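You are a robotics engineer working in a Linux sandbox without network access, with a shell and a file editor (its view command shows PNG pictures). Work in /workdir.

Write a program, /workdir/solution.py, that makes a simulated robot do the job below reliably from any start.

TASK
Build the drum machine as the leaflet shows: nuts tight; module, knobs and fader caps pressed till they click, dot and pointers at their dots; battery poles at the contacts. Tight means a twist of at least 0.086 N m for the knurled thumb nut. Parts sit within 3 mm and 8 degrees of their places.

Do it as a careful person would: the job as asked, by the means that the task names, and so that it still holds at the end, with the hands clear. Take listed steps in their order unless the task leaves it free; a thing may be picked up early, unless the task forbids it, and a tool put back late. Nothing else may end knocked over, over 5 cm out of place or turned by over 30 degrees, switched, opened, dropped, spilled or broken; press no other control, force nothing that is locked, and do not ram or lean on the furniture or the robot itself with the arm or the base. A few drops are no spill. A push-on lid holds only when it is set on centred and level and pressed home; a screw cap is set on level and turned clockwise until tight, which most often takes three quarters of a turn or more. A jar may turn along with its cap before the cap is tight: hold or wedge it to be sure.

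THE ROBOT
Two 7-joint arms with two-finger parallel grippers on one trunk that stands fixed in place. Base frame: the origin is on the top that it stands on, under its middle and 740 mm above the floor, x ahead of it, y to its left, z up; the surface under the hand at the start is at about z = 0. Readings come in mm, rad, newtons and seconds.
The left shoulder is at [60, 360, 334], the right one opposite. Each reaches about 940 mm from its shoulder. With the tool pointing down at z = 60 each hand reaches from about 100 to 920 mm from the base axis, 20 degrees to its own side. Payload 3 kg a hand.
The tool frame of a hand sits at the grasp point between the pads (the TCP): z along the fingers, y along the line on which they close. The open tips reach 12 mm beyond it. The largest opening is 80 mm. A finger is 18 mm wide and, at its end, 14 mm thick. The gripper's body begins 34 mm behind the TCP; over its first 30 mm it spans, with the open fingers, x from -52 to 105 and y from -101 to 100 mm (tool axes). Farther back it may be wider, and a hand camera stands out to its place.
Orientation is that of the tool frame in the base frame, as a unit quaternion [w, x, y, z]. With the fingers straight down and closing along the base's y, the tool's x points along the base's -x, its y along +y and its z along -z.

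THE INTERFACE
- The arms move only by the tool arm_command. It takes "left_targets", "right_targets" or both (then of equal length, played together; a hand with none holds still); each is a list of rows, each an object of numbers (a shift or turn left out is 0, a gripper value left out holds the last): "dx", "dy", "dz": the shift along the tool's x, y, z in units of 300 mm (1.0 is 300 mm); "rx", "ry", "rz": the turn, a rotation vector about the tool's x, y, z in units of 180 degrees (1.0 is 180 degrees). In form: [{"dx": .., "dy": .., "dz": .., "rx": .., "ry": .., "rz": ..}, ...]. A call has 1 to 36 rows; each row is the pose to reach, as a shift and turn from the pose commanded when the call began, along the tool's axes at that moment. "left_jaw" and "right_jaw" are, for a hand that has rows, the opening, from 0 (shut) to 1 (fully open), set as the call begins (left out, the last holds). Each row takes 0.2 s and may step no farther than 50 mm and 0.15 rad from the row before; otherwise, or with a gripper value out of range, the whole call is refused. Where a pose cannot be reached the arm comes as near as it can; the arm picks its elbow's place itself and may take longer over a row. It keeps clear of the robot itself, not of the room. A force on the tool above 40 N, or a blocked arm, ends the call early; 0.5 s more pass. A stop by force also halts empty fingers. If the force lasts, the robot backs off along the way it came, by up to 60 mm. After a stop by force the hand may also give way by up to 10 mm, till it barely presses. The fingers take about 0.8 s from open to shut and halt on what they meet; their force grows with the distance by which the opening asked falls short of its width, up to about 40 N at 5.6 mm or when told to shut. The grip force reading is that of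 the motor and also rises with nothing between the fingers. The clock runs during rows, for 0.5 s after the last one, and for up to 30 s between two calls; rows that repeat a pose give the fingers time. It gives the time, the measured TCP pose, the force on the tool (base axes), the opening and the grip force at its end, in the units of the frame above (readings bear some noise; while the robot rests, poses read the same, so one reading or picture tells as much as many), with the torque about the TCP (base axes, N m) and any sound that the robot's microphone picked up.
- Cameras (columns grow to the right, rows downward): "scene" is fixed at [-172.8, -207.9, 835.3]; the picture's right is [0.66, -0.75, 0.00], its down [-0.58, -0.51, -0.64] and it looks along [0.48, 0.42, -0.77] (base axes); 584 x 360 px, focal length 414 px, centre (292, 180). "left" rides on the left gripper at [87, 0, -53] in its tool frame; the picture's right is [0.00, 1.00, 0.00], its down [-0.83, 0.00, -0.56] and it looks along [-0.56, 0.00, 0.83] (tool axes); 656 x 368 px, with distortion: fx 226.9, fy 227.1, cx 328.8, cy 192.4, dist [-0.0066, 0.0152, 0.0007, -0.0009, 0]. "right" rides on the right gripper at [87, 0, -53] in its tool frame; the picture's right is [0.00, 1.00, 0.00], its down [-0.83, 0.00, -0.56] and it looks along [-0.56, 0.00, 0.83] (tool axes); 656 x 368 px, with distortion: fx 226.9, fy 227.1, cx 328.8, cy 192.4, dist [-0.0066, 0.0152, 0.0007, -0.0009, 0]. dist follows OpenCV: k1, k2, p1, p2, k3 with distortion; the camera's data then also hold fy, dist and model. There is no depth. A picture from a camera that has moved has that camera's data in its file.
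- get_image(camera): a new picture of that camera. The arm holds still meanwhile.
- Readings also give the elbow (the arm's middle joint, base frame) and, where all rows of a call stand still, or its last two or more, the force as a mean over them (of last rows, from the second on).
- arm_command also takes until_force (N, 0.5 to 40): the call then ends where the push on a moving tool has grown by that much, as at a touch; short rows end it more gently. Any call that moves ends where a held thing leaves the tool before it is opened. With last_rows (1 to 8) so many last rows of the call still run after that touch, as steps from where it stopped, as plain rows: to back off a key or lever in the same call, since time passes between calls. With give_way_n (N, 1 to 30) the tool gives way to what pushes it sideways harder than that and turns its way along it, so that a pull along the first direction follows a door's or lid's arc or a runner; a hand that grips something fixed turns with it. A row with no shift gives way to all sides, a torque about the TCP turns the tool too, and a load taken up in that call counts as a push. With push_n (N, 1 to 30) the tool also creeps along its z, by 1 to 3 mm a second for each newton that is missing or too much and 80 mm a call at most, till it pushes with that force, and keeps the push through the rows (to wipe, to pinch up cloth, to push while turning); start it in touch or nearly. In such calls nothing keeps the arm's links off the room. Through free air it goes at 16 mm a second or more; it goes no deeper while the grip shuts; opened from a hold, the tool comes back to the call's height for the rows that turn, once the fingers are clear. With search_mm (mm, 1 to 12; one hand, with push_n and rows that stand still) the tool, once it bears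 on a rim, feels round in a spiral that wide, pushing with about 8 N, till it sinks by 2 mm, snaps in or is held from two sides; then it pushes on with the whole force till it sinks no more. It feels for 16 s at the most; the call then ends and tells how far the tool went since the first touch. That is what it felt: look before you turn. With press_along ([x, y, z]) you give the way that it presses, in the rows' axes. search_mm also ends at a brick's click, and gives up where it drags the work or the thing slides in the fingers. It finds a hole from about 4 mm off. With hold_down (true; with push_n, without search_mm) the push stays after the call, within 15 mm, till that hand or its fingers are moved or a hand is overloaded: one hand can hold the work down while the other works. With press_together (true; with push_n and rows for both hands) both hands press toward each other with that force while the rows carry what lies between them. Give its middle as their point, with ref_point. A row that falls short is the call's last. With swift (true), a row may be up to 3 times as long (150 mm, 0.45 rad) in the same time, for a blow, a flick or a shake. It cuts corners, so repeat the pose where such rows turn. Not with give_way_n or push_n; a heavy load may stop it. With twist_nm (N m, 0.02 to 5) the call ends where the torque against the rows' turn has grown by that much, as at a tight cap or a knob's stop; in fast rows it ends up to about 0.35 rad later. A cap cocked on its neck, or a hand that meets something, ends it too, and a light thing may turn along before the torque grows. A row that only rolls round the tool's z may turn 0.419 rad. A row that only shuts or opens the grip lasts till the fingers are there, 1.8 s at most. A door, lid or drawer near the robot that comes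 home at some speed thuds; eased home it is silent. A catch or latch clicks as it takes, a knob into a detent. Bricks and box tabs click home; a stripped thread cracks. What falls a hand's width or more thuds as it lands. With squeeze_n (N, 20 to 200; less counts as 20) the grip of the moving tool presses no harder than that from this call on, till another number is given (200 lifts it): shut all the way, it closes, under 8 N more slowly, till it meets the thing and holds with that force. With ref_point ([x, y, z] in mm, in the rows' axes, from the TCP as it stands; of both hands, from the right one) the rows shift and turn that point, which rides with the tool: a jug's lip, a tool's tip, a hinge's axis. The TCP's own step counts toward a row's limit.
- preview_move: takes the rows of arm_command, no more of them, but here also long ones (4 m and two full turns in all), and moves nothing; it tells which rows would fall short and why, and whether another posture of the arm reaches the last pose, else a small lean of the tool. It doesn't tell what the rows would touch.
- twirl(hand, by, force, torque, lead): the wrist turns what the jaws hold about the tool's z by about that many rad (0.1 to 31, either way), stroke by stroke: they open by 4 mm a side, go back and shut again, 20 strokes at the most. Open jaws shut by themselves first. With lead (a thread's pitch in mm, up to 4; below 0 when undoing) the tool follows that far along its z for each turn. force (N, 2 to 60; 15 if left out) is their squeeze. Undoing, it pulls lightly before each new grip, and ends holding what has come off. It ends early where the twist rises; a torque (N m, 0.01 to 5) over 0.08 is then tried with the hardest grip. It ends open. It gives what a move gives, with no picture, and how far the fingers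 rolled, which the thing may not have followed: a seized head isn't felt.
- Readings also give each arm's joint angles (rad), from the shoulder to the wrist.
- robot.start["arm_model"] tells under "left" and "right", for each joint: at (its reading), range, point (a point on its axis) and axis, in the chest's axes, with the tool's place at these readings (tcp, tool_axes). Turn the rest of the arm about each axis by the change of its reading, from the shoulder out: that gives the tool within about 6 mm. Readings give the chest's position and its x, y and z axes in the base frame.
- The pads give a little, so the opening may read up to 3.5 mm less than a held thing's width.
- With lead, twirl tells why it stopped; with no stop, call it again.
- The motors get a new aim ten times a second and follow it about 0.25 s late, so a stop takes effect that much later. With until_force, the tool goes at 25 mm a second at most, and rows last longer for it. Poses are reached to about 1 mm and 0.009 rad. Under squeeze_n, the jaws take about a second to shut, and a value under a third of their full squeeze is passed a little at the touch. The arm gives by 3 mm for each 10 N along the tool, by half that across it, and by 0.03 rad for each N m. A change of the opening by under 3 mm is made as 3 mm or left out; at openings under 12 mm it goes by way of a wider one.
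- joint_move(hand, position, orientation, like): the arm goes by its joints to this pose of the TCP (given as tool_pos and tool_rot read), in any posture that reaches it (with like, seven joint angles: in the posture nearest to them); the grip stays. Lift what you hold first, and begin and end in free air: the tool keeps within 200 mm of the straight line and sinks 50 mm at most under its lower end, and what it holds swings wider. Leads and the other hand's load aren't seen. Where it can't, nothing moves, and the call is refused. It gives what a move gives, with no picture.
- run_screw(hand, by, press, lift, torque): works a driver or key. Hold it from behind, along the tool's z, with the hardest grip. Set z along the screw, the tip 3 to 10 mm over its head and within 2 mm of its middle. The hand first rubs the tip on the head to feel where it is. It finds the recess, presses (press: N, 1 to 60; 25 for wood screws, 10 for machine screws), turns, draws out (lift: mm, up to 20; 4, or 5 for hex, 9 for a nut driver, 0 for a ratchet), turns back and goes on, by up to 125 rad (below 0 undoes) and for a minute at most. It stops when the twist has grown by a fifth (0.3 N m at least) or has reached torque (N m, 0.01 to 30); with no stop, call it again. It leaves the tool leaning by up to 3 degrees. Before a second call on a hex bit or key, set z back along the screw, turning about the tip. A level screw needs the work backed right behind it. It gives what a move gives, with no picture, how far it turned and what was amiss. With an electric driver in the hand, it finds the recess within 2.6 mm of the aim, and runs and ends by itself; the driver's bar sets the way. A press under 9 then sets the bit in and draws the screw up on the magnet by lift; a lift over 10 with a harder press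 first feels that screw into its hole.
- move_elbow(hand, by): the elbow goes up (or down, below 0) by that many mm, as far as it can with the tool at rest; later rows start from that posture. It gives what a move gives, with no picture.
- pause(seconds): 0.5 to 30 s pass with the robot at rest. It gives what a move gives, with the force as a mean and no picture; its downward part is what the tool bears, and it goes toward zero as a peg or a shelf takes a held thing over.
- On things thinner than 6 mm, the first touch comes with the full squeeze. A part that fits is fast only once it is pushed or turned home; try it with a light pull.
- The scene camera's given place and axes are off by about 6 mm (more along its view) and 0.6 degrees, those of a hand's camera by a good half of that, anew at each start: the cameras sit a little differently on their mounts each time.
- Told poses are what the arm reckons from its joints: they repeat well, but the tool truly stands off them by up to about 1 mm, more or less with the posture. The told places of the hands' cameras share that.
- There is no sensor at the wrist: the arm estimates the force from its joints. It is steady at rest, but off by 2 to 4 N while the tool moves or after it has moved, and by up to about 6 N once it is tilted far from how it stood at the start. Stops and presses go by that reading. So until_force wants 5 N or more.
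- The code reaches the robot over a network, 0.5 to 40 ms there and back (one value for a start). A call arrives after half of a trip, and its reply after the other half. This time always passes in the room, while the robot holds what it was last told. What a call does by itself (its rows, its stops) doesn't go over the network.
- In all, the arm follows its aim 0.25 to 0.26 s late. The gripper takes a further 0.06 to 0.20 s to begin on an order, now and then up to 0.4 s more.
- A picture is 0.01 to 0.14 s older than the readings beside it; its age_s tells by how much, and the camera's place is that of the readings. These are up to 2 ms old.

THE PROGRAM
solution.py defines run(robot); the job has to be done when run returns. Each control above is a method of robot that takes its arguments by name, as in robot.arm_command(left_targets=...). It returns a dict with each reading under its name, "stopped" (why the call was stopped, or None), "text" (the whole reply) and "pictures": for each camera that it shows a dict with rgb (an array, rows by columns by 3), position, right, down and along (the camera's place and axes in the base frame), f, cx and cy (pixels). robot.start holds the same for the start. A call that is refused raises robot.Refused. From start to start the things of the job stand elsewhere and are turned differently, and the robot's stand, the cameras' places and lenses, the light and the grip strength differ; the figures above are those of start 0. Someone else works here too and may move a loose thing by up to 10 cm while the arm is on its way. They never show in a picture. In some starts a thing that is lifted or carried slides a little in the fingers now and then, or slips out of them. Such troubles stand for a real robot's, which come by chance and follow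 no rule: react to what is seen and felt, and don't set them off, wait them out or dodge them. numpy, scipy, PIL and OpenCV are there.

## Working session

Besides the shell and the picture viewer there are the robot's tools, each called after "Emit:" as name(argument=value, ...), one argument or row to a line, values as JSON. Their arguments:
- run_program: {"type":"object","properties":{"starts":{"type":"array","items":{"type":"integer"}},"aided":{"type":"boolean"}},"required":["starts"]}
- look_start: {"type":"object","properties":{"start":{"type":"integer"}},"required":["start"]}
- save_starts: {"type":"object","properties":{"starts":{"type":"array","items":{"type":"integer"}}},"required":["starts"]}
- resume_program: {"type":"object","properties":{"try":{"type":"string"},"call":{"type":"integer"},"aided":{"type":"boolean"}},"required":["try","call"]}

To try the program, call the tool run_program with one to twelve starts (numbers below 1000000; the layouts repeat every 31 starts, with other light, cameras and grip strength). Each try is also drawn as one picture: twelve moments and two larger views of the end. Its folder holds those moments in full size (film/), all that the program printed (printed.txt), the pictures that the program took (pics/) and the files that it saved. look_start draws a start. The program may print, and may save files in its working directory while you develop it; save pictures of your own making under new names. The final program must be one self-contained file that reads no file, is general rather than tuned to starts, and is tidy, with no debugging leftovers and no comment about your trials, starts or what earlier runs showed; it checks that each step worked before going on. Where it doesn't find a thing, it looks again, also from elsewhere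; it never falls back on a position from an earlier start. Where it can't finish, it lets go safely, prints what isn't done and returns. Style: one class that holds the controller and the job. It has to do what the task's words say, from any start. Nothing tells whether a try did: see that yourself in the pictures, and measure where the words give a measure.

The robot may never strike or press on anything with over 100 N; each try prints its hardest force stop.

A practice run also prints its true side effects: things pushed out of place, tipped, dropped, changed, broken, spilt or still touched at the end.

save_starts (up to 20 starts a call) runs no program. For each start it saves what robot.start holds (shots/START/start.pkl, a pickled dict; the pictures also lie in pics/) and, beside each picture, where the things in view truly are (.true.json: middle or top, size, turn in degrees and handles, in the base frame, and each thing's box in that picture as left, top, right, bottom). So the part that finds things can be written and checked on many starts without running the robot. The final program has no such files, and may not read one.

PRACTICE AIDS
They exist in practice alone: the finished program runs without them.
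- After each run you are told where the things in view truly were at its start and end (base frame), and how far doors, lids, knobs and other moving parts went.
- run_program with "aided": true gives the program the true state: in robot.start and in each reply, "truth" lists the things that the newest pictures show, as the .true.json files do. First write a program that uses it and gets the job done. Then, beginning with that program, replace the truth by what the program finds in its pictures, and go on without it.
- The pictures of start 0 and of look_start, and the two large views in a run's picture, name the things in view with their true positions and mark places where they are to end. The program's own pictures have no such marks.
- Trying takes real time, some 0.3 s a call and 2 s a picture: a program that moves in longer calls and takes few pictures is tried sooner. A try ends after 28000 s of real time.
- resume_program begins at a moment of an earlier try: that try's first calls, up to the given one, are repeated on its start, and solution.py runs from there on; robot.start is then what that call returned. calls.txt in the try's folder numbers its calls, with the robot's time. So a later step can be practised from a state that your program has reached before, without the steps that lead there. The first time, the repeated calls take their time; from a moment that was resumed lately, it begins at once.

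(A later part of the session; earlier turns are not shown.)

```bash
cd /workdir && cat src/40_vision.py src/45_case.py
```

```text
    # ------------------------------------------------------------------ pictures and model fits

    def _snap(self, camera):
        picture = self.robot.get_image(camera=camera)["pictures"][camera]
        rgb = picture["rgb"].astype(np.float32)
        view = SimpleNamespace(
            camera=camera, rgb=cv2.GaussianBlur(rgb, (0, 0), 0.6),
            light=cv2.GaussianBlur((rgb / 255) ** GAMMA, (0, 0), 0.6),
            centre=np.array(picture["position"], float),
            axes=np.stack([picture["right"], picture["down"], picture["along"]], 1),
            focal=np.array([picture["f"], picture.get("fy", picture["f"])]),
            middle=np.array([picture["cx"], picture["cy"]]),
            dist=np.array(picture.get("dist", np.zeros(5)), float), tool=None, width=0.0)
        if camera in HANDS:
            view.tool, view.width = self._tool(camera), self.state[camera + "_width"]
        return view

    def _eye(self, view, mount=None):
        """Place and axes of a view's camera, corrected by how it sits on its mount."""
        mount = self.mount[view.camera] if mount is None else mount
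        return view.centre + view.axes @ mount[:3], view.axes @ cv2.Rodrigues(np.radians(mount[3:]))[0]

    def _project(self, view, points, mount=None):
        """Pixels of points; those behind or far beside the camera land far outside the picture."""
        centre, axes = self._eye(view, mount)
        local = (np.asarray(points) - centre) @ axes
        depth = np.maximum(local[..., 2], 1.0)
        x, y = local[..., 0] / depth, local[..., 1] / depth
        k1, k2, p1, p2, k3 = view.dist
        square = np.minimum(x * x + y * y, 3.2)
        gain = 1 + square * (k1 + square * (k2 + square * k3))
        near = square < 3.2
        bent = np.stack([x * gain + near * (2 * p1 * x * y + p2 * (square + 2 * x * x)),
                         y * gain + near * (2 * p2 * x * y + p1 * (square + 2 * y * y))], -1)
        return np.clip(bent * view.focal + view.middle, -5000, 5000)

    def _backproject(self, view, pixel, height):
        """The point at a height that a pixel shows."""
        (fx, fy), (cx, cy) = view.focal, view.middle
        lens = np.array([[fx, 0, cx], [0, fy, cy], [0, 0, 1]])
        x, y = cv2.undistortPoints(np.array([[pixel]], float), lens, view.dist)[0, 0]
        centre, axes = self._eye(view)
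        ray = axes @ [x, y, 1.0]
        return centre + ray * (height - centre[2]) / min(ray[2], -1e-3)

    def _paint(self, view, hulls, grow=0):
        """Mask of the pixels covered by convex point sets."""
        mask = np.zeros(view.rgb.shape[:2], np.uint8)
        for points in hulls:
            pixels = cv2.convexHull(np.round(self._project(view, points) * 8).astype(np.int32))
            cv2.fillConvexPoly(mask, pixels, 1, shift=3)
        if grow:
            mask = cv2.dilate(mask, np.ones((2 * grow + 1,) * 2, np.uint8))
        return mask > 0

    def _hulls(self, kind, pose, shapes=SOLIDS):
        return [self._apply(pose, self._corners(solid)) for solid in shapes[kind]]

    def _finger_mask(self, view):
        """Pixels hidden by the camera's own fingers."""
        if view.tool is None:
            return np.zeros(view.rgb.shape[:2], bool)
        pieces = [[(9, 0, 12), (9, 14, 12), (9, 0, -5), (9, 14, -5)],
                  [(9, 8, -5), (9, 15, -5), (11, 10, -22), (11, 27, -22), (11, 10, -45), (11, 27, -45)]]
        return self._paint(view, [
            self._apply(view.tool, [(face * x, side * (y + view.width / 2), z)
                                    for x, y, z in piece for face in (1, -1)])
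            for piece in pieces for side in (1, -1)], grow=3)

    @staticmethod
    def _sample(image, pixels):
        pixels = np.asarray(pixels, np.float32)
        return cv2.remap(image, pixels[..., 0], pixels[..., 1], cv2.INTER_LINEAR,
                         borderMode=cv2.BORDER_REPLICATE)

    @staticmethod
    def _lookup(mask, pixels, outside):
        """A mask's values at pixels, and a given value at or beyond the picture's border."""
        column, row = np.moveaxis(np.round(pixels).astype(int), -1, 0)
        within = (column > 2) & (column < mask.shape[1] - 3) & (row > 2) & (row < mask.shape[0] - 3)
        return np.where(within, mask[row * within, column * within], outside)

    def _across(self, view, poses, edges, mount=None):
        """The pixels of a model's edge points in one or many poses, and the ways along and out of the edges."""
        pixels, ahead = (self._project(view, points @ np.swapaxes(poses[..., :3, :3], -1, -2) + poses[..., None, :3, 3], mount)
                         for points in (edges[:, :3], edges[:, :3] + 0.2 * edges[:, 3:]))
        way = (ahead - pixels) / (np.linalg.norm(ahead - pixels, axis=-1, keepdims=True) + 1e-9)
        return pixels, way, way[..., ::-1] * [-1, 1]

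    def _hunt(self, shots, pose, ways, turns=(0,)):
        """The pose, shifted by some multiples of given ways and turned, that puts its edges on the strongest steps."""
        shifts = np.array([np.sum(parts, 0) for parts in product(*(np.outer(counts, way) for way, counts in ways))])
        best = -np.inf, pose
        for turn in turns:
            poses = np.tile(pose @ self._pose(yaw=turn), (len(shifts), 1, 1))
            poses[:, :3, 3] += shifts
            scores = np.zeros(len(poses))
            for view, image, edges, hidden in shots:
                pixels, _, out = self._across(view, poses, edges(pose))
                inner, outer = (self._sample(image, pixels + side * out) ** (1 / GAMMA) for side in (-1, 1))
                step = np.linalg.norm(inner - outer, axis=2) if image.ndim == 3 else np.maximum(inner - outer, 0)
                scores += np.where(self._lookup(hidden, pixels, True), 0.15, np.sqrt(np.minimum(step, 0.25))).sum(1)
            best = max(best, (scores.max(), poses[scores.argmax()]), key=lambda pair: pair[0])
        return best[1]

    def _edge_hits(self, view, image, pose, edges, reach, hidden, mount):
        """Searches across each model edge for the step in the picture that belongs to it.

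        In an image of one channel the inner side has to be the brighter one; in a colour image
        the step is sought between the colours on its two sides.
        """
        pixels, way, out = self._across(view, pose, edges, mount)
        offsets = np.arange(-reach - 1.5, reach + 1.51, 0.25)
        across = pixels[:, None] + offsets[:, None] * out[:, None]
        profile = sum(self._sample(image, across + step * way[:, None]) for step in (-1, 0, 1)) / 3
        level = profile.reshape(len(profile), -1).mean(1) + 0.004
        profile = (profile.T * 255 / GAMMA * level ** (1 / GAMMA - 1)).T
        if profile.ndim == 3:
            contrast = profile[:, :4].mean(1) - profile[:, -4:].mean(1)
            contrast /= np.linalg.norm(contrast, axis=1, keepdims=True) + 1e-6
            profile = np.einsum("nkc,nc->nk", profile, contrast)
        fall = profile[:, :-8] - profile[:, 8:]
        best = fall.argmax(1)
        peak = np.clip(best, 2, fall.shape[1] - 3)
        before, top, after = (fall[np.arange(len(peak)), peak + step] for step in (-2, 0, 2))
        offset = offsets[4 + peak] + 0.25 * (before - after) / np.minimum(before - 2 * top + after, -1e-3)
        visible = ~self._lookup(hidden, pixels, True)
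        return SimpleNamespace(edges=edges, pixels=pixels + offset[:, None] * out, out=out, visible=visible,
                               good=visible & (best == peak) & (top > 7))

    def _fit(self, shots, pose, freedoms, reaches, mount=None, stiffness=0.0):
        """Fits a pose, and a camera's mount if one is given, to the edges in some pictures.

        A shot is (view, image, function giving the model's edges for a pose, hidden pixels), and
        the freedoms are twists. Returns the pose, the mount and the share of edges that match.
        """
        freedoms = np.array(freedoms, float).reshape(-1, 6)
        count = len(freedoms)
        values = np.zeros(count + (0 if mount is None else 6))
        prior = np.r_[np.full(count, stiffness), [0.1] * 3, [1.0] * 3][:len(values)] + 1e-3

        def unpack(values):
            return (self._twisted(pose, values[:count] @ freedoms),
                    None if mount is None else mount + values[count:])

        def misses(values):
            placed, seat = unpack(values)
            return np.concatenate([
                ((self._project(shot[0], self._apply(placed, hit.edges[hit.good, :3]), seat)
                  - hit.pixels[hit.good]) * hit.out[hit.good]).sum(1) for shot, hit in zip(shots, hits)])

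        for reach in reaches:
            placed, seat = unpack(values)
            hits = [self._edge_hits(view, image, placed, edges(placed), reach, hidden, seat)
                    for view, image, edges, hidden in shots]
            for _ in range(3):
                miss = misses(values)
                slope = np.stack([(misses(values + step) - miss) / 0.01 for step in 0.01 * np.eye(len(values))], 1)
                weight = 1 / (1 + (miss / max(0.5, reach / 4)) ** 2)
                values = values - np.linalg.solve((slope.T * weight) @ slope + np.diag(prior),
                                                  (slope.T * weight) @ miss + prior * values)
        matched = int((np.abs(misses(values)) < 1.0).sum())
        placed, seat = unpack(values)
        return SimpleNamespace(pose=placed, mount=seat, matched=matched,
                               share=matched / max(1, sum(hit.visible.sum() for hit in hits)))


    # ------------------------------------------------------------------ models to fit

    def _part_shots(self, view, kind):
        """Shots of a part: of its top's rim, which no shadow blurs, and of its mark."""
        hidden = self._finger_mask(view)
        if kind == "plate":
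            return [(view, view.light.min(2), lambda pose: self._plate_edges(view, pose), hidden)]
        rim = self._rim(SOLIDS[kind][0], 1.5)
        shots = [(view, view.light, lambda pose: rim, hidden)]
        if kind in MARKS:
            mark = MARKS[kind]
            edges = self._along(self._ring(*mark.shape)[::mark.sign], 0.7, margin=0.3 * bool(mark.shape[1]))
            edges = edges[edges[:, 1] < 7.5] if kind == "knob" else edges
            shots.append((view, view.light[..., mark.channel].copy(), lambda pose: edges, hidden))
        return shots

    def _rim(self, solid, spacing):
        """Edge points round the top of a solid, half way over its rounded edge."""
        length, width, _, top, x, y, radius = solid
        ring = self._ring(length - 0.6 * radius, width and width - 0.6 * radius, x, y, top - 0.3 * radius)
        return self._along(ring, spacing, margin=(radius + 0.5) * bool(width))

    def _plate_edges(self, view, pose):
        """The plate's printed dots, and those edges of its face that hide their own walls."""
        top = SOLIDS["plate"][0][3]
        openings = [self._ring(32.2, 32.2, x, y, top) for x, y in SWITCHES]
        openings += [self._ring(5.3, 60.3, x, 0.0, top) for x, _ in STEMS]
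        rows = np.vstack([self._along(self._ring(*SOLIDS["plate"][0][:2], z=top), 4.0, margin=2.0)]
                         + [self._along(ring[::-1], 2.5, margin=1.0) for ring in openings]
                         + [self._along(self._ring(8.4, 0, x, y, top)[::-1], 2.0) for x, y in SHAFTS])
        toward = self._apply(np.linalg.inv(pose), self._eye(view)[0]) - rows[:, :3]
        rows = rows[toward[:, 0] * rows[:, 4] < toward[:, 1] * rows[:, 3]]
        return np.vstack([rows] + [self._along(self._ring(4.1, 0, x, 82.75, top)[::-2], 2.0) for x, _ in SHAFTS])

    def _board_edges(self):
        """Outlines of the bright things on the case's board."""
        rings = [self._ring(15.7, 15.7, x, y, 30.3) for x, y in SWITCHES]
        rings += [self._ring(9.4, 71.4, x, 0.0, 32.7) for x, _ in STEMS]
        rings.append(self._ring(37.6, 17.7, *SOCKET, 21.6))
        straight = [self._along(ring, 3.0, margin=2.0) for ring in rings]
        round_ = [self._along(self._ring(15.1, 0, x, y, 30.3), 3.0) for x, y in SHAFTS]
        return np.vstack(straight + round_)

    def _case_shots(self, view, hide=()):
        """Shots of the case's face as it is by now, the board or the plate, and of its cheeks."""
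        steps = self.done + [self.placed] * bool(self.placed)
        fitted = [hull for step in steps if step.kind != "plate" for hull in self._hulls(step.kind, self._seat(step))]
        hidden = self._finger_mask(view) | self._paint(view, [*hide, *fitted], grow=2)
        rims = np.vstack([self._rim(solid, 5.0) for solid in SOLIDS["case"]])
        cheeks = view, view.light, lambda pose: rims, hidden
        for step in steps:
            if step.kind == "plate":
                return [(view, view.light.min(2), lambda pose: self._plate_edges(
                    view, pose @ self._pose(*step.seat)) + [*step.seat, 0, 0, 0], hidden), cheeks]
        board = self._board_edges()
        return [(view, view.light[..., 0].copy(), lambda pose: board, hidden), cheeks]

    def _seat(self, step, turn=0.0):
        return self.case.pose @ self._pose(*step.seat, turn)
```

```bash
cd /workdir && cat src/48_find.py src/50_survey.py
```

```text
    # ------------------------------------------------------------------ finding things

    def _tint(self, view):
        """Adds to a view how its pixels differ from the table: in red, in blue and in brightness.

        The three are logarithms, and the first two, taken against green, give hue and saturation.
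        """
        if hasattr(view, "tint"):
            return view
        logs = np.log(view.rgb + 6)
        tint = np.dstack([logs[..., 0] - logs[..., 1], logs[..., 2] - logs[..., 1], logs.mean(2)])
        if view.camera not in self.table_tint:
            counts, reds, blues = np.histogram2d(tint[..., 0].ravel(), tint[..., 1].ravel(), 40,
                                                 [(-0.35, 0.02), (-0.6, -0.1)])
            red, blue = np.unravel_index(ndimage.gaussian_filter(counts, 1.5).argmax(), counts.shape)
            like = np.hypot(tint[..., 0] - reds[red], tint[..., 1] - blues[blue]) < 0.07
            self.table_tint[view.camera] = np.median(tint[like], 0)
        view.tint = tint = tint - self.table_tint[view.camera]
        view.fingers = self._finger_mask(view)
        like = np.hypot(tint[..., 0], tint[..., 1]) < 0.09
        if like.mean() > 0.1:
            tint[..., 2] -= np.median(tint[like, 2])
        cast = np.minimum(tint[..., :2] @ SHADOW_CAST, -0.24 * tint[..., 2]).clip(0, 0.3)
        tint[..., :2] -= cast[..., None] * SHADOW_CAST
        view.saturation = np.hypot(tint[..., 0], tint[..., 1])
        view.hue = np.degrees(np.arctan2(tint[..., 1], tint[..., 0]))
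        view.table = (view.saturation < 0.09) & (np.abs(tint[..., 2] + 0.3) < 0.95) & ~view.fingers
        view.table = cv2.medianBlur(view.table.astype(np.uint8), 3) > 0
        return view

    def _coloured(self, view, colour):
        if colour == "black":
            return (view.saturation < 0.3) & (view.tint[..., 2] < -0.25) & ~view.table & ~view.fingers
        low, high, least = COLOURS[colour]
        mask = ((view.hue - low) % 360 < high - low) & (view.saturation > least) & ~view.fingers
        if colour == "cream":
            return mask & (view.saturation < 0.35) & (view.tint[..., 2] > 0.1)
        return mask & ~self._coloured(view, "red") if colour == "orange" else mask

    def _blobs(self, view, colour, shown=True):
        """The patches of a colour, each with its convex outline and the share of table around it."""
        size = int(np.clip(2 * view.focal[0] / view.centre[2], 1, 4))
        kernel = cv2.getStructuringElement(cv2.MORPH_ELLIPSE, (2 * size + 1,) * 2)
        mask = cv2.morphologyEx((self._coloured(view, colour) & shown).astype(np.uint8), cv2.MORPH_CLOSE, kernel)
        mask = cv2.morphologyEx(mask, cv2.MORPH_OPEN, cv2.getStructuringElement(cv2.MORPH_CROSS, (3, 3)))
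        for contour in cv2.findContours(mask, cv2.RETR_LIST, cv2.CHAIN_APPROX_SIMPLE)[0]:
            hull = cv2.convexHull(contour)[:, 0].astype(np.float32)
            area = cv2.contourArea(hull)
            if area > 14 and -cv2.contourArea(contour, oriented=True) > 0.6 * area:
                moments = cv2.moments(hull)
                middle = np.array([moments["m10"], moments["m01"]]) / moments["m00"]
                rim = self._along(np.c_[hull - middle, np.zeros(len(hull))], 2.0)[:, :2]
                rim += rim / np.linalg.norm(rim, axis=1, keepdims=True) * (2.5 + size)
                free = self._lookup(view.table, middle + rim, False).mean()
                yield SimpleNamespace(hull=hull, area=area, middle=middle, free=free)

    def _match(self, view, blob, kind, level=0.0):
        """The pose in which a part that stands at some level covers a patch best, and how well."""
        corners = self._corners(*SOLIDS[kind])
        inside = corners.mean(0)
        place = self._backproject(view, blob.middle, level + inside[2])
        best = 0.0, None
        for yaw in range(0, SYMMETRY[kind] or 1, 6):
            pose = self._pose(yaw=yaw)
            pose[:3, 3] = place - pose[:3, :3] @ inside
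            hull = cv2.convexHull(self._project(view, self._apply(pose, corners)).astype(np.float32))
            area = cv2.contourArea(hull)
            if not 0.35 < blob.area / max(area, 1) < 2.2:
                break
            common = cv2.intersectConvexConvex(hull, blob.hull)[0]
            best = max(best, (common / (area + blob.area - common), pose), key=lambda pair: pair[0])
        return best

    def _sightings(self, view, sorts=STOCK):
        """The small parts that a view shows on the table."""
        self._tint(view)
        held = self.held.get(view.camera)
        load = self._hulls(held.thing.kind, view.tool @ held.pose) if held else []
        covered = self._paint(view, self._hulls("case", self.case.pose, BULK) + load)
        found = []
        for colour in sorted({colour for _, colour in sorts}):
            for blob in self._blobs(view, colour):
                if self._lookup(covered, blob.middle, False):
                    continue
                for kind in [kind for kind, own in sorts if own == colour and blob.free > 0.3]:
                    cover, pose = self._match(view, blob, kind)
                    if cover > 0.45:
                        found.append(SimpleNamespace(kind=kind, colour=colour, pose=pose, view=view,
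                                                     score=cover * min(1.0, 0.3 + blob.free)))
        return found

    def _parts_in(self, views, sorts=STOCK):
        """The small parts that several views agree on, the surest first."""
        sightings = sorted((seen for view in views for seen in self._sightings(view, sorts)),
                           key=lambda seen: -seen.score)
        parts = []
        while sightings:
            part = sightings[0]
            same = [seen for seen in sightings if self._sort(seen) == self._sort(part) and self._apart(seen, part) < 16]
            sightings = [seen for seen in sightings if not any(seen is other for other in same)]
            weights = [seen.score * (seen.view.centre[2] / np.linalg.norm(seen.view.centre - seen.pose[:3, 3])) ** 4
                       for seen in same]
            place = np.average([seen.pose[:3, 3] for seen in same], 0, weights)
            part = self._thing(*self._sort(part), same[np.argmax(weights)].pose.copy(), sum(seen.score for seen in same))
            part.pose[:3, 3] = place
            for view in views:
                pixel = self._project(view, place + [0, 0, 8])
                if not any(seen.view is view for seen in same) and not self._lookup(view.fingers, pixel, True):
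                    part.score -= 0.6 if self._lookup(view.table, pixel, False) else 0.2
            parts.append(part)
        kept = []
        for part in sorted(parts, key=lambda part: -part.score - (part.kind == "battery")):
            if part.score > 0.3 and all(self._distance(other, part.pose[:3, 3]) > 6 for other in kept):
                kept.append(part)
        return kept

    @staticmethod
    def _thing(kind, colour, pose, score=1.0):
        """A thing of the kit.

        doubts counts the close looks that did not bear it out. It is astray if it does not stand
        upright on the table, and axis is what it was last tipped about.
        """
        return SimpleNamespace(kind=kind, colour=colour, pose=pose, score=score, measured=False, doubts=0,
                               astray=False, axis=np.zeros(3))

    @staticmethod
    def _sort(part):
        return part.kind, part.colour

    @staticmethod
    def _apart(one, other):
        return np.linalg.norm(one.pose[:2, 3] - other.pose[:2, 3])

    def _grid(self, height):
        """The middles of the map's cells, at a height."""
        cells = np.moveaxis(np.indices(MAP_SHAPE), 0, -1) * MAP_CELL + MAP_CORNER
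        return np.dstack([cells, np.full(MAP_SHAPE, height)])

    def _rectangles(self, views, length, width, height, count):
        """The poses in which a rectangle at some height best fills a gap in the table that views show."""
        grid = self._grid(height)
        pixels = [self._project(self._tint(view), grid) for view in views]
        table = np.sum([self._lookup(view.table, at, False) for view, at in zip(views, pixels)], 0)
        seen = np.sum([~self._lookup(view.fingers, at, True) for view, at in zip(views, pixels)], 0)
        filled = np.maximum((seen - 3 * table) / np.maximum(seen, 1), -1).astype(np.float32)
        around = np.moveaxis(np.indices((71, 71)) - 35, 0, -1) * MAP_CELL
        yaws = np.arange(0, 180, 3)
        scores = []
        for yaw in yaws:
            out = (np.abs(around @ self._pose(yaw=yaw)[:2, :2]) - [length / 2, width / 2]).max(2)
            kernel = np.where(out < -20, 0.15, np.clip(-out / 5, -1, 1) * (out < 15)).astype(np.float32)
            scores.append(cv2.filter2D(filled, -1, kernel / np.abs(kernel).sum()))
        best = np.max(scores, 0)
        peaks = np.argwhere((best == ndimage.maximum_filter(best, 9)) & (best > 0.3))
        peaks = sorted(map(tuple, peaks), key=lambda cell: -best[cell])[:count]
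        return [self._pose(*grid[cell][:2], 0.0, yaws[np.argmax(scores, 0)[cell]]) for cell in peaks]

    def _find_large(self, kind, views):
        """The empty case or the loose plate: the best fit among the gaps of its size, or None."""
        length, width, height = (234.0, 186.0, 30.0) if kind == "case" else (208.0, 180.0, 3.0)
        fits = []
        for guess in self._rectangles(views, length, width, height, 6):
            showing = sorted(views, key=lambda view: -self._showing(view, guess))[:2]
            for view in showing:
                shots = self._case_shots(view) if kind == "case" else self._part_shots(view, kind)
                fits += [self._fit(shots, guess @ self._pose(yaw=yaw), ON_TABLE, (7, 5, 3, 2, 2)) for yaw in (0, 180)]
        best = max(fits, key=lambda fit: fit.share * fit.matched, default=None)
        return self._thing(kind, "cream", best.pose, best.share) if best and best.share > 0.55 else None

    def _showing(self, view, pose):
        """How much of a large thing a view shows, and how squarely."""
        points = self._apply(pose, [(x, y, 20) for x in range(-100, 101, 40) for y in range(-80, 81, 40)])
        shown = ~self._lookup(self._tint(view).fingers, self._project(view, points), True)
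        return shown.mean() ** 2 * view.centre[2] / np.linalg.norm(view.centre - pose[:3, 3])

    def _carve(self, views):
        """Takes out of the map all that lies on or above the lines of sight to the bare table."""
        for view in views:
            patches = ndimage.label(ndimage.binary_erosion(self._tint(view).table, np.ones((3, 3))))[0]
            bare = (patches > 0) & (np.bincount(patches.ravel())[patches] > 2500)
            cells = np.argwhere(self.solid)
            points = np.c_[cells[:, 1:] * MAP_CELL + MAP_CORNER, MAP_LEVELS[cells[:, 0]]]
            passed = self._lookup(bare, self._project(view, points), False) & (points[:, 2] < view.centre[2] - 30)
            self.solid[tuple(cells[passed].T)] = False
            self.solid = np.logical_and.accumulate(self.solid)
        ground = self._grid(0.0)
        depths = np.flatnonzero((~self.solid[0]).sum(1) >= 12)
        self.wall = max(self.wall, ground[depths.max(initial=0), 0, 0])
        own = ground[..., 0] < 60
        for arm in self.arms.values():
            own |= np.linalg.norm(ground[..., :2] - arm.shoulder[:2], axis=2) < 100
        self.solid[:, own | (np.linalg.norm(ground, axis=2) < 90)] = False
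        self._unmap(self._things())
        self._slope_leaflets(ground[..., 0])
        self._unmap([])

    def _unmap(self, things):
        """Takes things of the kit out of the map, and works out the distances to what is left in it."""
        ground = self._grid(0.0)
        for thing in things:
            small = thing.kind in SYMMETRY
            covered = self._distance(thing, ground) < (14 if small else 22)
            footprint = self._distance(thing, ground + [0, 0, 8]) < 3
            if small and self.solid[MAP_LEVELS == 30][0][covered].sum() > footprint.sum():
                covered &= ~self.solid[MAP_LEVELS == 70][0]
            self.solid[:, covered] = False
        for level, solid in zip(self.distances, self.solid):
            level[:] = (cv2.distanceTransform((~solid).astype(np.uint8), cv2.DIST_L2, 5) - 0.5) * MAP_CELL

    def _mapped(self, part):
        """The height of what the map holds at a part's place."""
        row, column = np.clip(np.round((part.pose[:2, 3] - MAP_CORNER) / MAP_CELL).astype(int), 0, np.array(MAP_SHAPE) - 1)
        return MAP_LEVELS[self.solid[:, row, column]].max(initial=0)

    def _slope_leaflets(self, depth):
        """Cuts the map back to the leaning faces of the leaflets, known by their long, straight feet."""
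        before_wall = self.solid[0, depth[:, 0] < self.wall - 45]
        fronts = depth[np.maximum(len(before_wall) - np.logical_and.accumulate(before_wall[::-1]).sum(0), 0), 0]
        places, counts = np.unique(fronts[(fronts > 300) & (fronts < self.wall - 100)], return_counts=True)
        if counts.max(initial=0) > 20:
            foot = places[counts.argmax()]
            along = ndimage.binary_closing(np.abs(fronts - foot) <= 15, np.ones(12))
            along = ndimage.binary_opening(along, np.ones(30))
            face = (depth - foot + 5) / np.tan(np.radians(LEAFLET_LEAN))
            self.solid[(MAP_LEVELS[:, None, None] > np.maximum(face - 5, 0)) & (depth > foot - 16) & along] = False
    # ------------------------------------------------------------------ survey

    def _rise(self):
        """Takes both hands from where they start to a height that clears all that stands about."""
        for hand in HANDS:
            x, _, z = self.aim[hand][:3, 3]
            self._line(hand, self._shifted(self.aim[hand], x=min(0, 590 - x), z=max(0, 370 - z)), rest=0)

    def _take_over(self, hand, point):
        """Gets the other arm out of the way of work at a point."""
        self._park(self._other(hand), point)

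    def _survey(self):
        """Maps the room, finds the kit and calibrates both cameras."""
        self._rise()
        views = []
        for hand in HANDS:
            self._take_over(hand, np.array([320.0, 60.0]))
            views += filter(None, [self._look(hand, x, y) for x, y in SURVEY_SPOTS[hand]])
        self.case = self._find_large("case", views)
        if not self.case:
            raise self.Trouble("the case is not to be seen")
        self._carve(views)
        for hand in reversed(HANDS):
            self._calibrate(hand, [view for view in views if view.camera == hand])
        self.loose = list(filter(None, [self._find_large("plate", views)]))
        for part in self._parts_in(views):
            if sum(self._sort(part) == self._sort(other) for other in self.loose) < STOCK[self._sort(part)]:
                self.loose.append(part)
        self.solid[:] = True
        self._carve(views)

    def _calibrate(self, hand, views):
        """Finds how a hand's camera sits on its mount, from several sides of the empty case."""
        far = [self._case_shots(view)[0] for view in views if self._showing(view, self.case.pose) > 0.4]
        near = [self._case_shots(view)[0] for view in self._circle([hand], self.case.pose, 2)]
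        rough = self._fit(far or near, self.case.pose, ON_TABLE, (7, 5, 3, 2), np.zeros(6))
        fit = self._fit(far + near, rough.pose, ON_TABLE, (12, 8, 6, 4, 3, 2, 2), rough.mount)
        if fit.share < 0.5:
            raise self.Trouble(f"the {hand} camera's pictures of the case do not agree")
        self.case.pose, self.mount[hand] = fit.pose, fit.mount

    def _circle(self, hands, pose, count):
        """Close pictures of a place on the table, from sides that lie far apart."""
        goals = []
        for hand, yaw, (x, y) in product(hands, range(0, 360, 45), [(0, 0), (60, 0), (-60, 0), (0, 50), (0, -50)]):
            goal = self._reach(hand, [pose @ self._down(x, y, 115, yaw)], near=self._joints(hand),
                               other_joints=self._rest_posture(self._other(hand), pose[:3, 3]))
            if goal:
                goal.cost += np.hypot(x, y) / 100 + 2 * (hand in self.parked)
                goals.append(goal)
        if not goals:
            raise self.Trouble("no camera can get close enough")
        views = []
        for _ in range(count):
            goal = self._cheapest(goals)
            views.append(self._view_from(goal))
            for other in goals:
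                other.cost += 1.5 * (1 + goal.pose[:3, 0] @ other.pose[:3, 0]) ** 2 + 2 * (other.hand != goal.hand)
        return views

    def _view_from(self, goal):
        """Takes a hand to a goal and gives its camera's picture from there, once it is at rest."""
        self._take_over(goal.hand, goal.pose[:3, 3])
        self._travel(goal)
        self._play(goal.hand, [self.aim[goal.hand]])
        return self._snap(goal.hand)
```

```bash
cd /workdir && cat src/55_plan.py src/60_watch.py
```

```text
    # ------------------------------------------------------------------ plans

    def _grip(self, kind, yaw, lean=0.0):
        """A tool pose on a part, in the part's frame."""
        height = HANDLING[kind].tips + 5 * np.cos(np.radians(lean)) + 9 * abs(np.sin(np.radians(lean)))
        middle = HANDLE if kind == "plate" else (0.0, 0.0)
        return self._down(*middle, height, yaw, lean) @ self._pose(z=5 - TIP)

    @staticmethod
    def _span(kind, grip):
        """The width of a part between the fingers."""
        length, width = SOLIDS[kind][kind == "plate"][:2]
        length = BATTERY_LENGTH if kind == "battery" else length
        return np.abs(grip[:2, 1]) @ [length, width] if width else length

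    def _dip(self, hand, pose, foot, opening, ignore, near=None):
        """The goal from which a hand goes straight down to a pose, where its part's foot is that high."""
        for top in (CARRY_HEIGHT, LOW_CARRY_HEIGHT):
            poses = [self._raised(pose, share * (top - foot)) for share in (0.0, 0.5, 1.0)]
            goal = self._reach(hand, poses, opening, ignore=ignore, near=near,
                               other_joints=self._rest_posture(self._other(hand), pose[:3, 3]))
            if goal or np.linalg.norm(pose[:2, 3] - self.arms[hand].shoulder[:2]) > 300:
                return goal
        return None

    def _raised(self, pose, height):
        """A tool pose drawn up by some height, and back a little if the tool leans."""
        return self._shifted(pose, *(-height * pose[:2, 2]), height)

    def _picks(self, hand, part, yaws, leans=(0,), ignore=()):
        """The ways in which a hand can take a part."""
        picks = []
        for yaw, lean in product(yaws, leans):
            grip = self._grip(part.kind, yaw, lean)
            opening = self._span(part.kind, grip) + 2 * GRIP_ROOM
            pick = self._dip(hand, part.pose @ grip, part.pose[2, 3], opening, [*self._under(part), *ignore], self._joints(hand))
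            if pick:
                askew = 2.0 * bool(SYMMETRY.get(part.kind) and yaw % 90)
                vars(pick).update(part=part, yaw=yaw, lean=lean, grip=grip, opening=opening,
                                  cost=pick.cost + abs(lean) / 15 + askew)
                picks.append(pick)
        return picks

    def _seatings(self, hand, step):
        """The ways in which a hand can bring a part to a step's seat: the one that it holds, or any."""
        way, held = HANDLING[step.kind], self.held[hand]
        beside = step.kind == "pad" and any(
            other.seat[1:] == step.seat[1:] and abs(other.seat[0] - step.seat[0]) < 50 for other in self.done)
        if held:
            grips = [self._pose(yaw=turn) @ np.linalg.inv(held.pose) for turn in range(0, 360, way.turn)]
        else:
            grips = [self._grip(step.kind, yaw) for yaw in way.grips]
        seatings = []
        for grip in grips:
            if beside and abs(grip[0, 1]) > 0.5:
                continue
            seating = self._dip(hand, self._seat(step) @ grip, step.seat[2], self._span(step.kind, grip) + way.free,
                                [self.case], self._joints(hand) if held else None)
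            if seating and step.kind == "nut":
                back, on = self._stroke(hand, seating.joints, self._rest_posture(self._other(hand), seating.pose[:3, 3]))
                seating.cost += 400 / (back + on) - on / 400 if back + on >= 60 and on >= 30 else np.inf
            if seating and np.isfinite(seating.cost):
                seating.grip, seating.yaw = grip, round(self._yaw(grip))
                seatings.append(seating)
        return seatings

    def _stroke(self, hand, joints, other_joints=None):
        """By how many degrees a hand in some posture can roll anticlockwise and clockwise."""
        rolls = np.arange(-260, 261, 5)
        sweep = joints + np.outer(np.radians(rolls), np.eye(7)[6])
        middles, radii = self._spheres(hand, sweep, 30.0)
        limits = self.arms[hand].limits[6]
        clear = ((self._robot_gap(hand, middles, radii, other_joints) > ROBOT_GAP + 4)
                 & (self._room_gap(middles, radii, [self.case]) > 8)
                 & (np.abs(sweep[:, 6] - limits.mean()) < np.ptp(limits) / 2 - 0.6))
        stretches = ndimage.label(clear | (rolls == 0))[0]
        window = rolls[stretches == stretches[rolls == 0]]
        return -window[0], window[-1]

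    def _plan(self, parts, step, seatings, ignore=()):
        """The cheapest way to take one of some parts straight to a step's seat, or None."""
        way = HANDLING[step.kind]
        return self._cheapest(
            SimpleNamespace(pick=pick, seating=seating, spot=None,
                            cost=pick.cost + seating.cost + 0.3 * np.abs(pick.joints - seating.joints).sum()
                            + (hand in self.parked) - part.measured)
            for hand in HANDS if seatings[hand] for part in parts
            for pick in self._picks(hand, part, way.grips, ignore=ignore)
            for seating in seatings[hand] if (seating.yaw - pick.yaw) % way.turn == 0)

    def _spots(self, part, yaw, hands):
        """Free places on the table for a part, the handiest first for some hands."""
        places = np.array(list(product(range(140, 560, 20), range(-600, 701, 20), [0.0])))
        outline = self._outline(part.kind, self._pose(yaw=yaw)) * [1, 1, 0]
        points = places[:, None] + np.vstack([outline, outline / 2, outline[:1] * 0]) + [0, 0, 3]
        radii = np.zeros(points.shape[1])
        bases = np.vstack([self._base_spheres(hand) for hand in HANDS])
        room = np.minimum(self._room_gap(points, radii, [part]), self._gap(points, radii, bases))
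        cost = np.linalg.norm(places - part.pose[:3, 3], axis=1) - (6 if part.astray else 3) * np.minimum(room, 60 + 70 * part.astray)
        for hand in HANDS:
            reach = np.linalg.norm(places[:, :2] - self.arms[hand].shoulder[:2], axis=1)
            cost += 3 * np.maximum(320 - reach, (reach - 730) * (hand in hands)).clip(0)
        cost += 3 * np.maximum(220 - np.linalg.norm(places, axis=1), 0)
        cost[room < (8 if part.kind == "plate" else 28)] = np.inf
        return [self._pose(*places[index], yaw) for index in np.argsort(cost)[:30:5] if np.isfinite(cost[index])]

    def _relay_plan(self, parts, step, seatings):
        """A way to set one of some parts down where it can be taken straight to a step's seat, or None."""
        yaws = range(0, 360, 30 if step.kind in ("nut", "knob", "pad") else 90)
        picks = [pick for hand in HANDS for part in parts
                 for pick in self._picks(hand, part, yaws, (0, -15, 15, -28, 30, 48))]
        finisher = self._cheapest(seatings["left"] + seatings["right"]).hand
        for pick, turn in product(sorted(picks, key=lambda pick: pick.cost)[:5], (0, 30, -30, 90, -90, 180)):
            relays = []
            for spot in self._spots(pick.part, self._yaw(pick.part.pose) + turn, (pick.hand, finisher)):
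                drop = self._dip(pick.hand, spot @ pick.grip, 0.0, pick.opening, [pick.part], pick.joints)
                plan = drop and self._plan([self._thing(*self._sort(step), spot)], step, seatings, [pick.part])
                if plan:
                    relays.append(SimpleNamespace(pick=pick, spot=spot, cost=2 + pick.cost + drop.cost + plan.cost
                                                  + 0.3 * np.abs(drop.joints - pick.joints).sum()))
            if relays:
                return self._cheapest(relays)
        return None

    # ------------------------------------------------------------------ keeping track

    def _of_sort(self, sort, things):
        return [thing for thing in things if self._sort(thing) == sort]

    def _missing(self, sort):
        """How many parts of a sort are not accounted for."""
        known = [part for part in self.loose if not part.doubts] + [held.thing for held in self.held.values() if held]
        return STOCK.get(sort, 1) - len(self._of_sort(sort, known + self.done))

    def _update(self, view):
        """Brings the small parts' places up to date with a picture: someone may have moved one."""
        def pixel(part):
            return self._project(view, part.pose[:3, 3] + [0, 0, 8])

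        def plain(part):
            steep = np.linalg.norm(view.centre - part.pose[:3, 3]) < 2 * view.centre[2]
            return part.kind != "plate" and not part.astray and steep and not self._lookup(view.fingers, pixel(part), True)

        seen = list(filter(plain, self._parts_in([view])))
        for part in list(filter(plain, self.loose)):
            same = [other for other in self._of_sort(self._sort(part), seen) if self._apart(other, part) < 16]
            if same and self._apart(same[0], part) > 6:
                part.pose, part.measured = self._alike(part.kind, same[0].pose, part.pose), False
            elif not same and self._lookup(view.table, pixel(part), False):
                self._forget(part)
        for part in seen:
            sort = self._sort(part)
            wanted = len(self._of_sort(sort, self.done)) < STOCK[sort] and self._missing(sort) >= 0
            new = all(self._distance(other, part.pose[:3, 3]) > 6 for other in self.loose)
            if wanted and new and part.score > 0.6 and self._mapped(part) < 40:
                self.loose.append(part)
                self._unmap([part])

    def _forget(self, part):
        self.loose = [other for other in self.loose if other is not part]

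    def _alike(self, kind, pose, like):
        """Of the poses that are all one for a kind of part, the one turned most like another."""
        turn = SYMMETRY[kind] or 1e-3
        return pose @ self._pose(yaw=turn * np.round((self._yaw(like) - self._yaw(pose)) / turn))

    def _locate(self, view, kind, pose, ways, turn=0):
        """Fits a part to a picture: shifted along some ways by some steps, and turned within a range.

        The plate is large enough to be fitted in all six freedoms. The battery's band is as dark as
        a shadow, so it is told by its colour.
        """
        shots = self._part_shots(view, kind)
        if kind == "plate":
            return self._fit(shots, pose, np.eye(6), (9, 6, 3, 2), stiffness=0.5)
        hints = []
        if kind == "battery":
            unbanded = self._coloured(self._tint(view), "orange") | view.table
            hints = [(view, cv2.blur(unbanded.astype(np.float32), (3, 3)), *shots[1][2:])]
        turn *= kind != "nut"
        pose = self._hunt(shots + hints, pose, ways, np.arange(-turn / 2, turn / 2 + 1, 4))
        freedoms = [(*way, 0, 0, 0) for way, _ in ways] + [(0, 0, 0, *30 * pose[:3, 2])] * bool(turn)
        fit = self._fit(shots, pose, freedoms, (2, 1.5), stiffness=0.3)
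        if hints:
            fit.share = min(fit.share + 0.25, 1 - self._covers(view, unbanded, fit.pose, *MARKS[kind].shape))
        elif kind in MARKS:
            fine = self._fit(shots[1:], fit.pose, freedoms, (1.5, 1.5), stiffness=3.0)
            fit.pose, fit.share = fine.pose, min(fit.share + 0.2, fine.share)
        return fit

    def _covers(self, view, mask, pose, length, width, x, y, z):
        """The share of a level face of a part that a mask covers."""
        points = self._along(self._ring(0.65 * length, 0.65 * width, x, y, z), 1.0)[:, :3]
        return self._lookup(mask, self._project(view, self._apply(pose, points)), False).mean()

    def _measure(self, view, part):
        """Finds just how a part stands on the table, and tells whether it does so the right way up."""
        ways = [(way, np.arange(-13, 14)) for way in np.eye(3)[:2]]
        plate = part.kind == "plate"
        fit = self._locate(view, part.kind, part.pose if plate else self._standing(part), ways, HANDLING[part.kind].turn)
        part.astray = fit.share < (SURE if plate else UPRIGHT)
        if not part.astray:
            part.pose, part.measured, part.doubts = fit.pose, True, 0
        elif plate:
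            self._forget(part)
        return not part.astray

    def _on_seat(self, view, step):
        """The pose of a step's part if a picture shows it on its seat or a little above it, else None."""
        ways = [(np.eye(3)[2], np.arange(-2, 7, 0.5)), (view.tool[:3, 1], np.arange(-2, 2.5, 0.5))]
        fit = self._locate(view, step.kind, self._seat(step), ways, 360 if step.kind == "knob" else 24)
        length, width, _, top, x, y, _ = SOLIDS[step.kind][0]
        coloured = self._covers(view, self._coloured(self._tint(view), step.colour), fit.pose, length, width, x, y, top)
        return fit.pose if fit.share > SURE and (step.kind == "plate" or coloured > 0.55) else None

    def _track_case(self, view, hide=()):
        """Finds just how the case stands, for the hand that took a picture over it; tells whether it is there.

        A little height and tilt are let in as well: they take up the arm's own errors in this posture.
        """
        shots = self._case_shots(view, hide)
        level = self._pose(*self.case.pose[:2, 3], 0.0, self._yaw(self.case.pose))
        fit = self._fit(shots, level, ON_TABLE, (7, 4, 2, 2))
        if fit.share < SURE:
            self._find_case(view.camera)
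            return False
        self.case.pose = self._fit(shots[:1], fit.pose, np.diag([1, 1, 0.75, 0.2, 0.2, 1]), (2, 2), stiffness=2.0).pose
        return True

    def _find_case(self, hand):
        """Looks for the case from high above, near its last place."""
        x, y = self.case.pose[:2, 3]
        for dx, dy in ((0, 0), (80, -80), (80, 80)):
            view = self._look(hand, x + dx, y + dy)
            case = view and self._find_large("case", [view])
            if case:
                self.case.pose = case.pose
                return
        raise self.Trouble("the case is not to be seen")

    def _search(self, sort, first=()):
        """Looks for a missing part of some sort: from some spots first, then all over the table."""
        hands = sorted(HANDS, key=self.parked.__contains__)
        examined = []
        for hand, *spot in [*first, *((hand, *spot) for hand in hands for spot in SURVEY_SPOTS[hand])]:
            with suppress(self.Trouble):
                self._take_over(hand, np.array(spot))
                view = self._look(hand, *spot)
                if view:
                    self._seek(view, sort, examined)
            if self._missing(sort) <= 0:
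                return

    def _seek(self, view, sort, examined):
        """Adds the parts of a sort that a picture shows; those that are in doubt are examined, once."""
        if sort[0] == "plate":
            self.loose += filter(None, [self._find_plate(view) or self._find_large("plate", [view])])
            return
        self._update(view)
        for part in self._suspects(view, sort):
            if self._missing(sort) > 0 and all(self._apart(part, other) > 25 for other in examined):
                examined.append(part)
                if self._examine(part):
                    self.loose.append(part)
```

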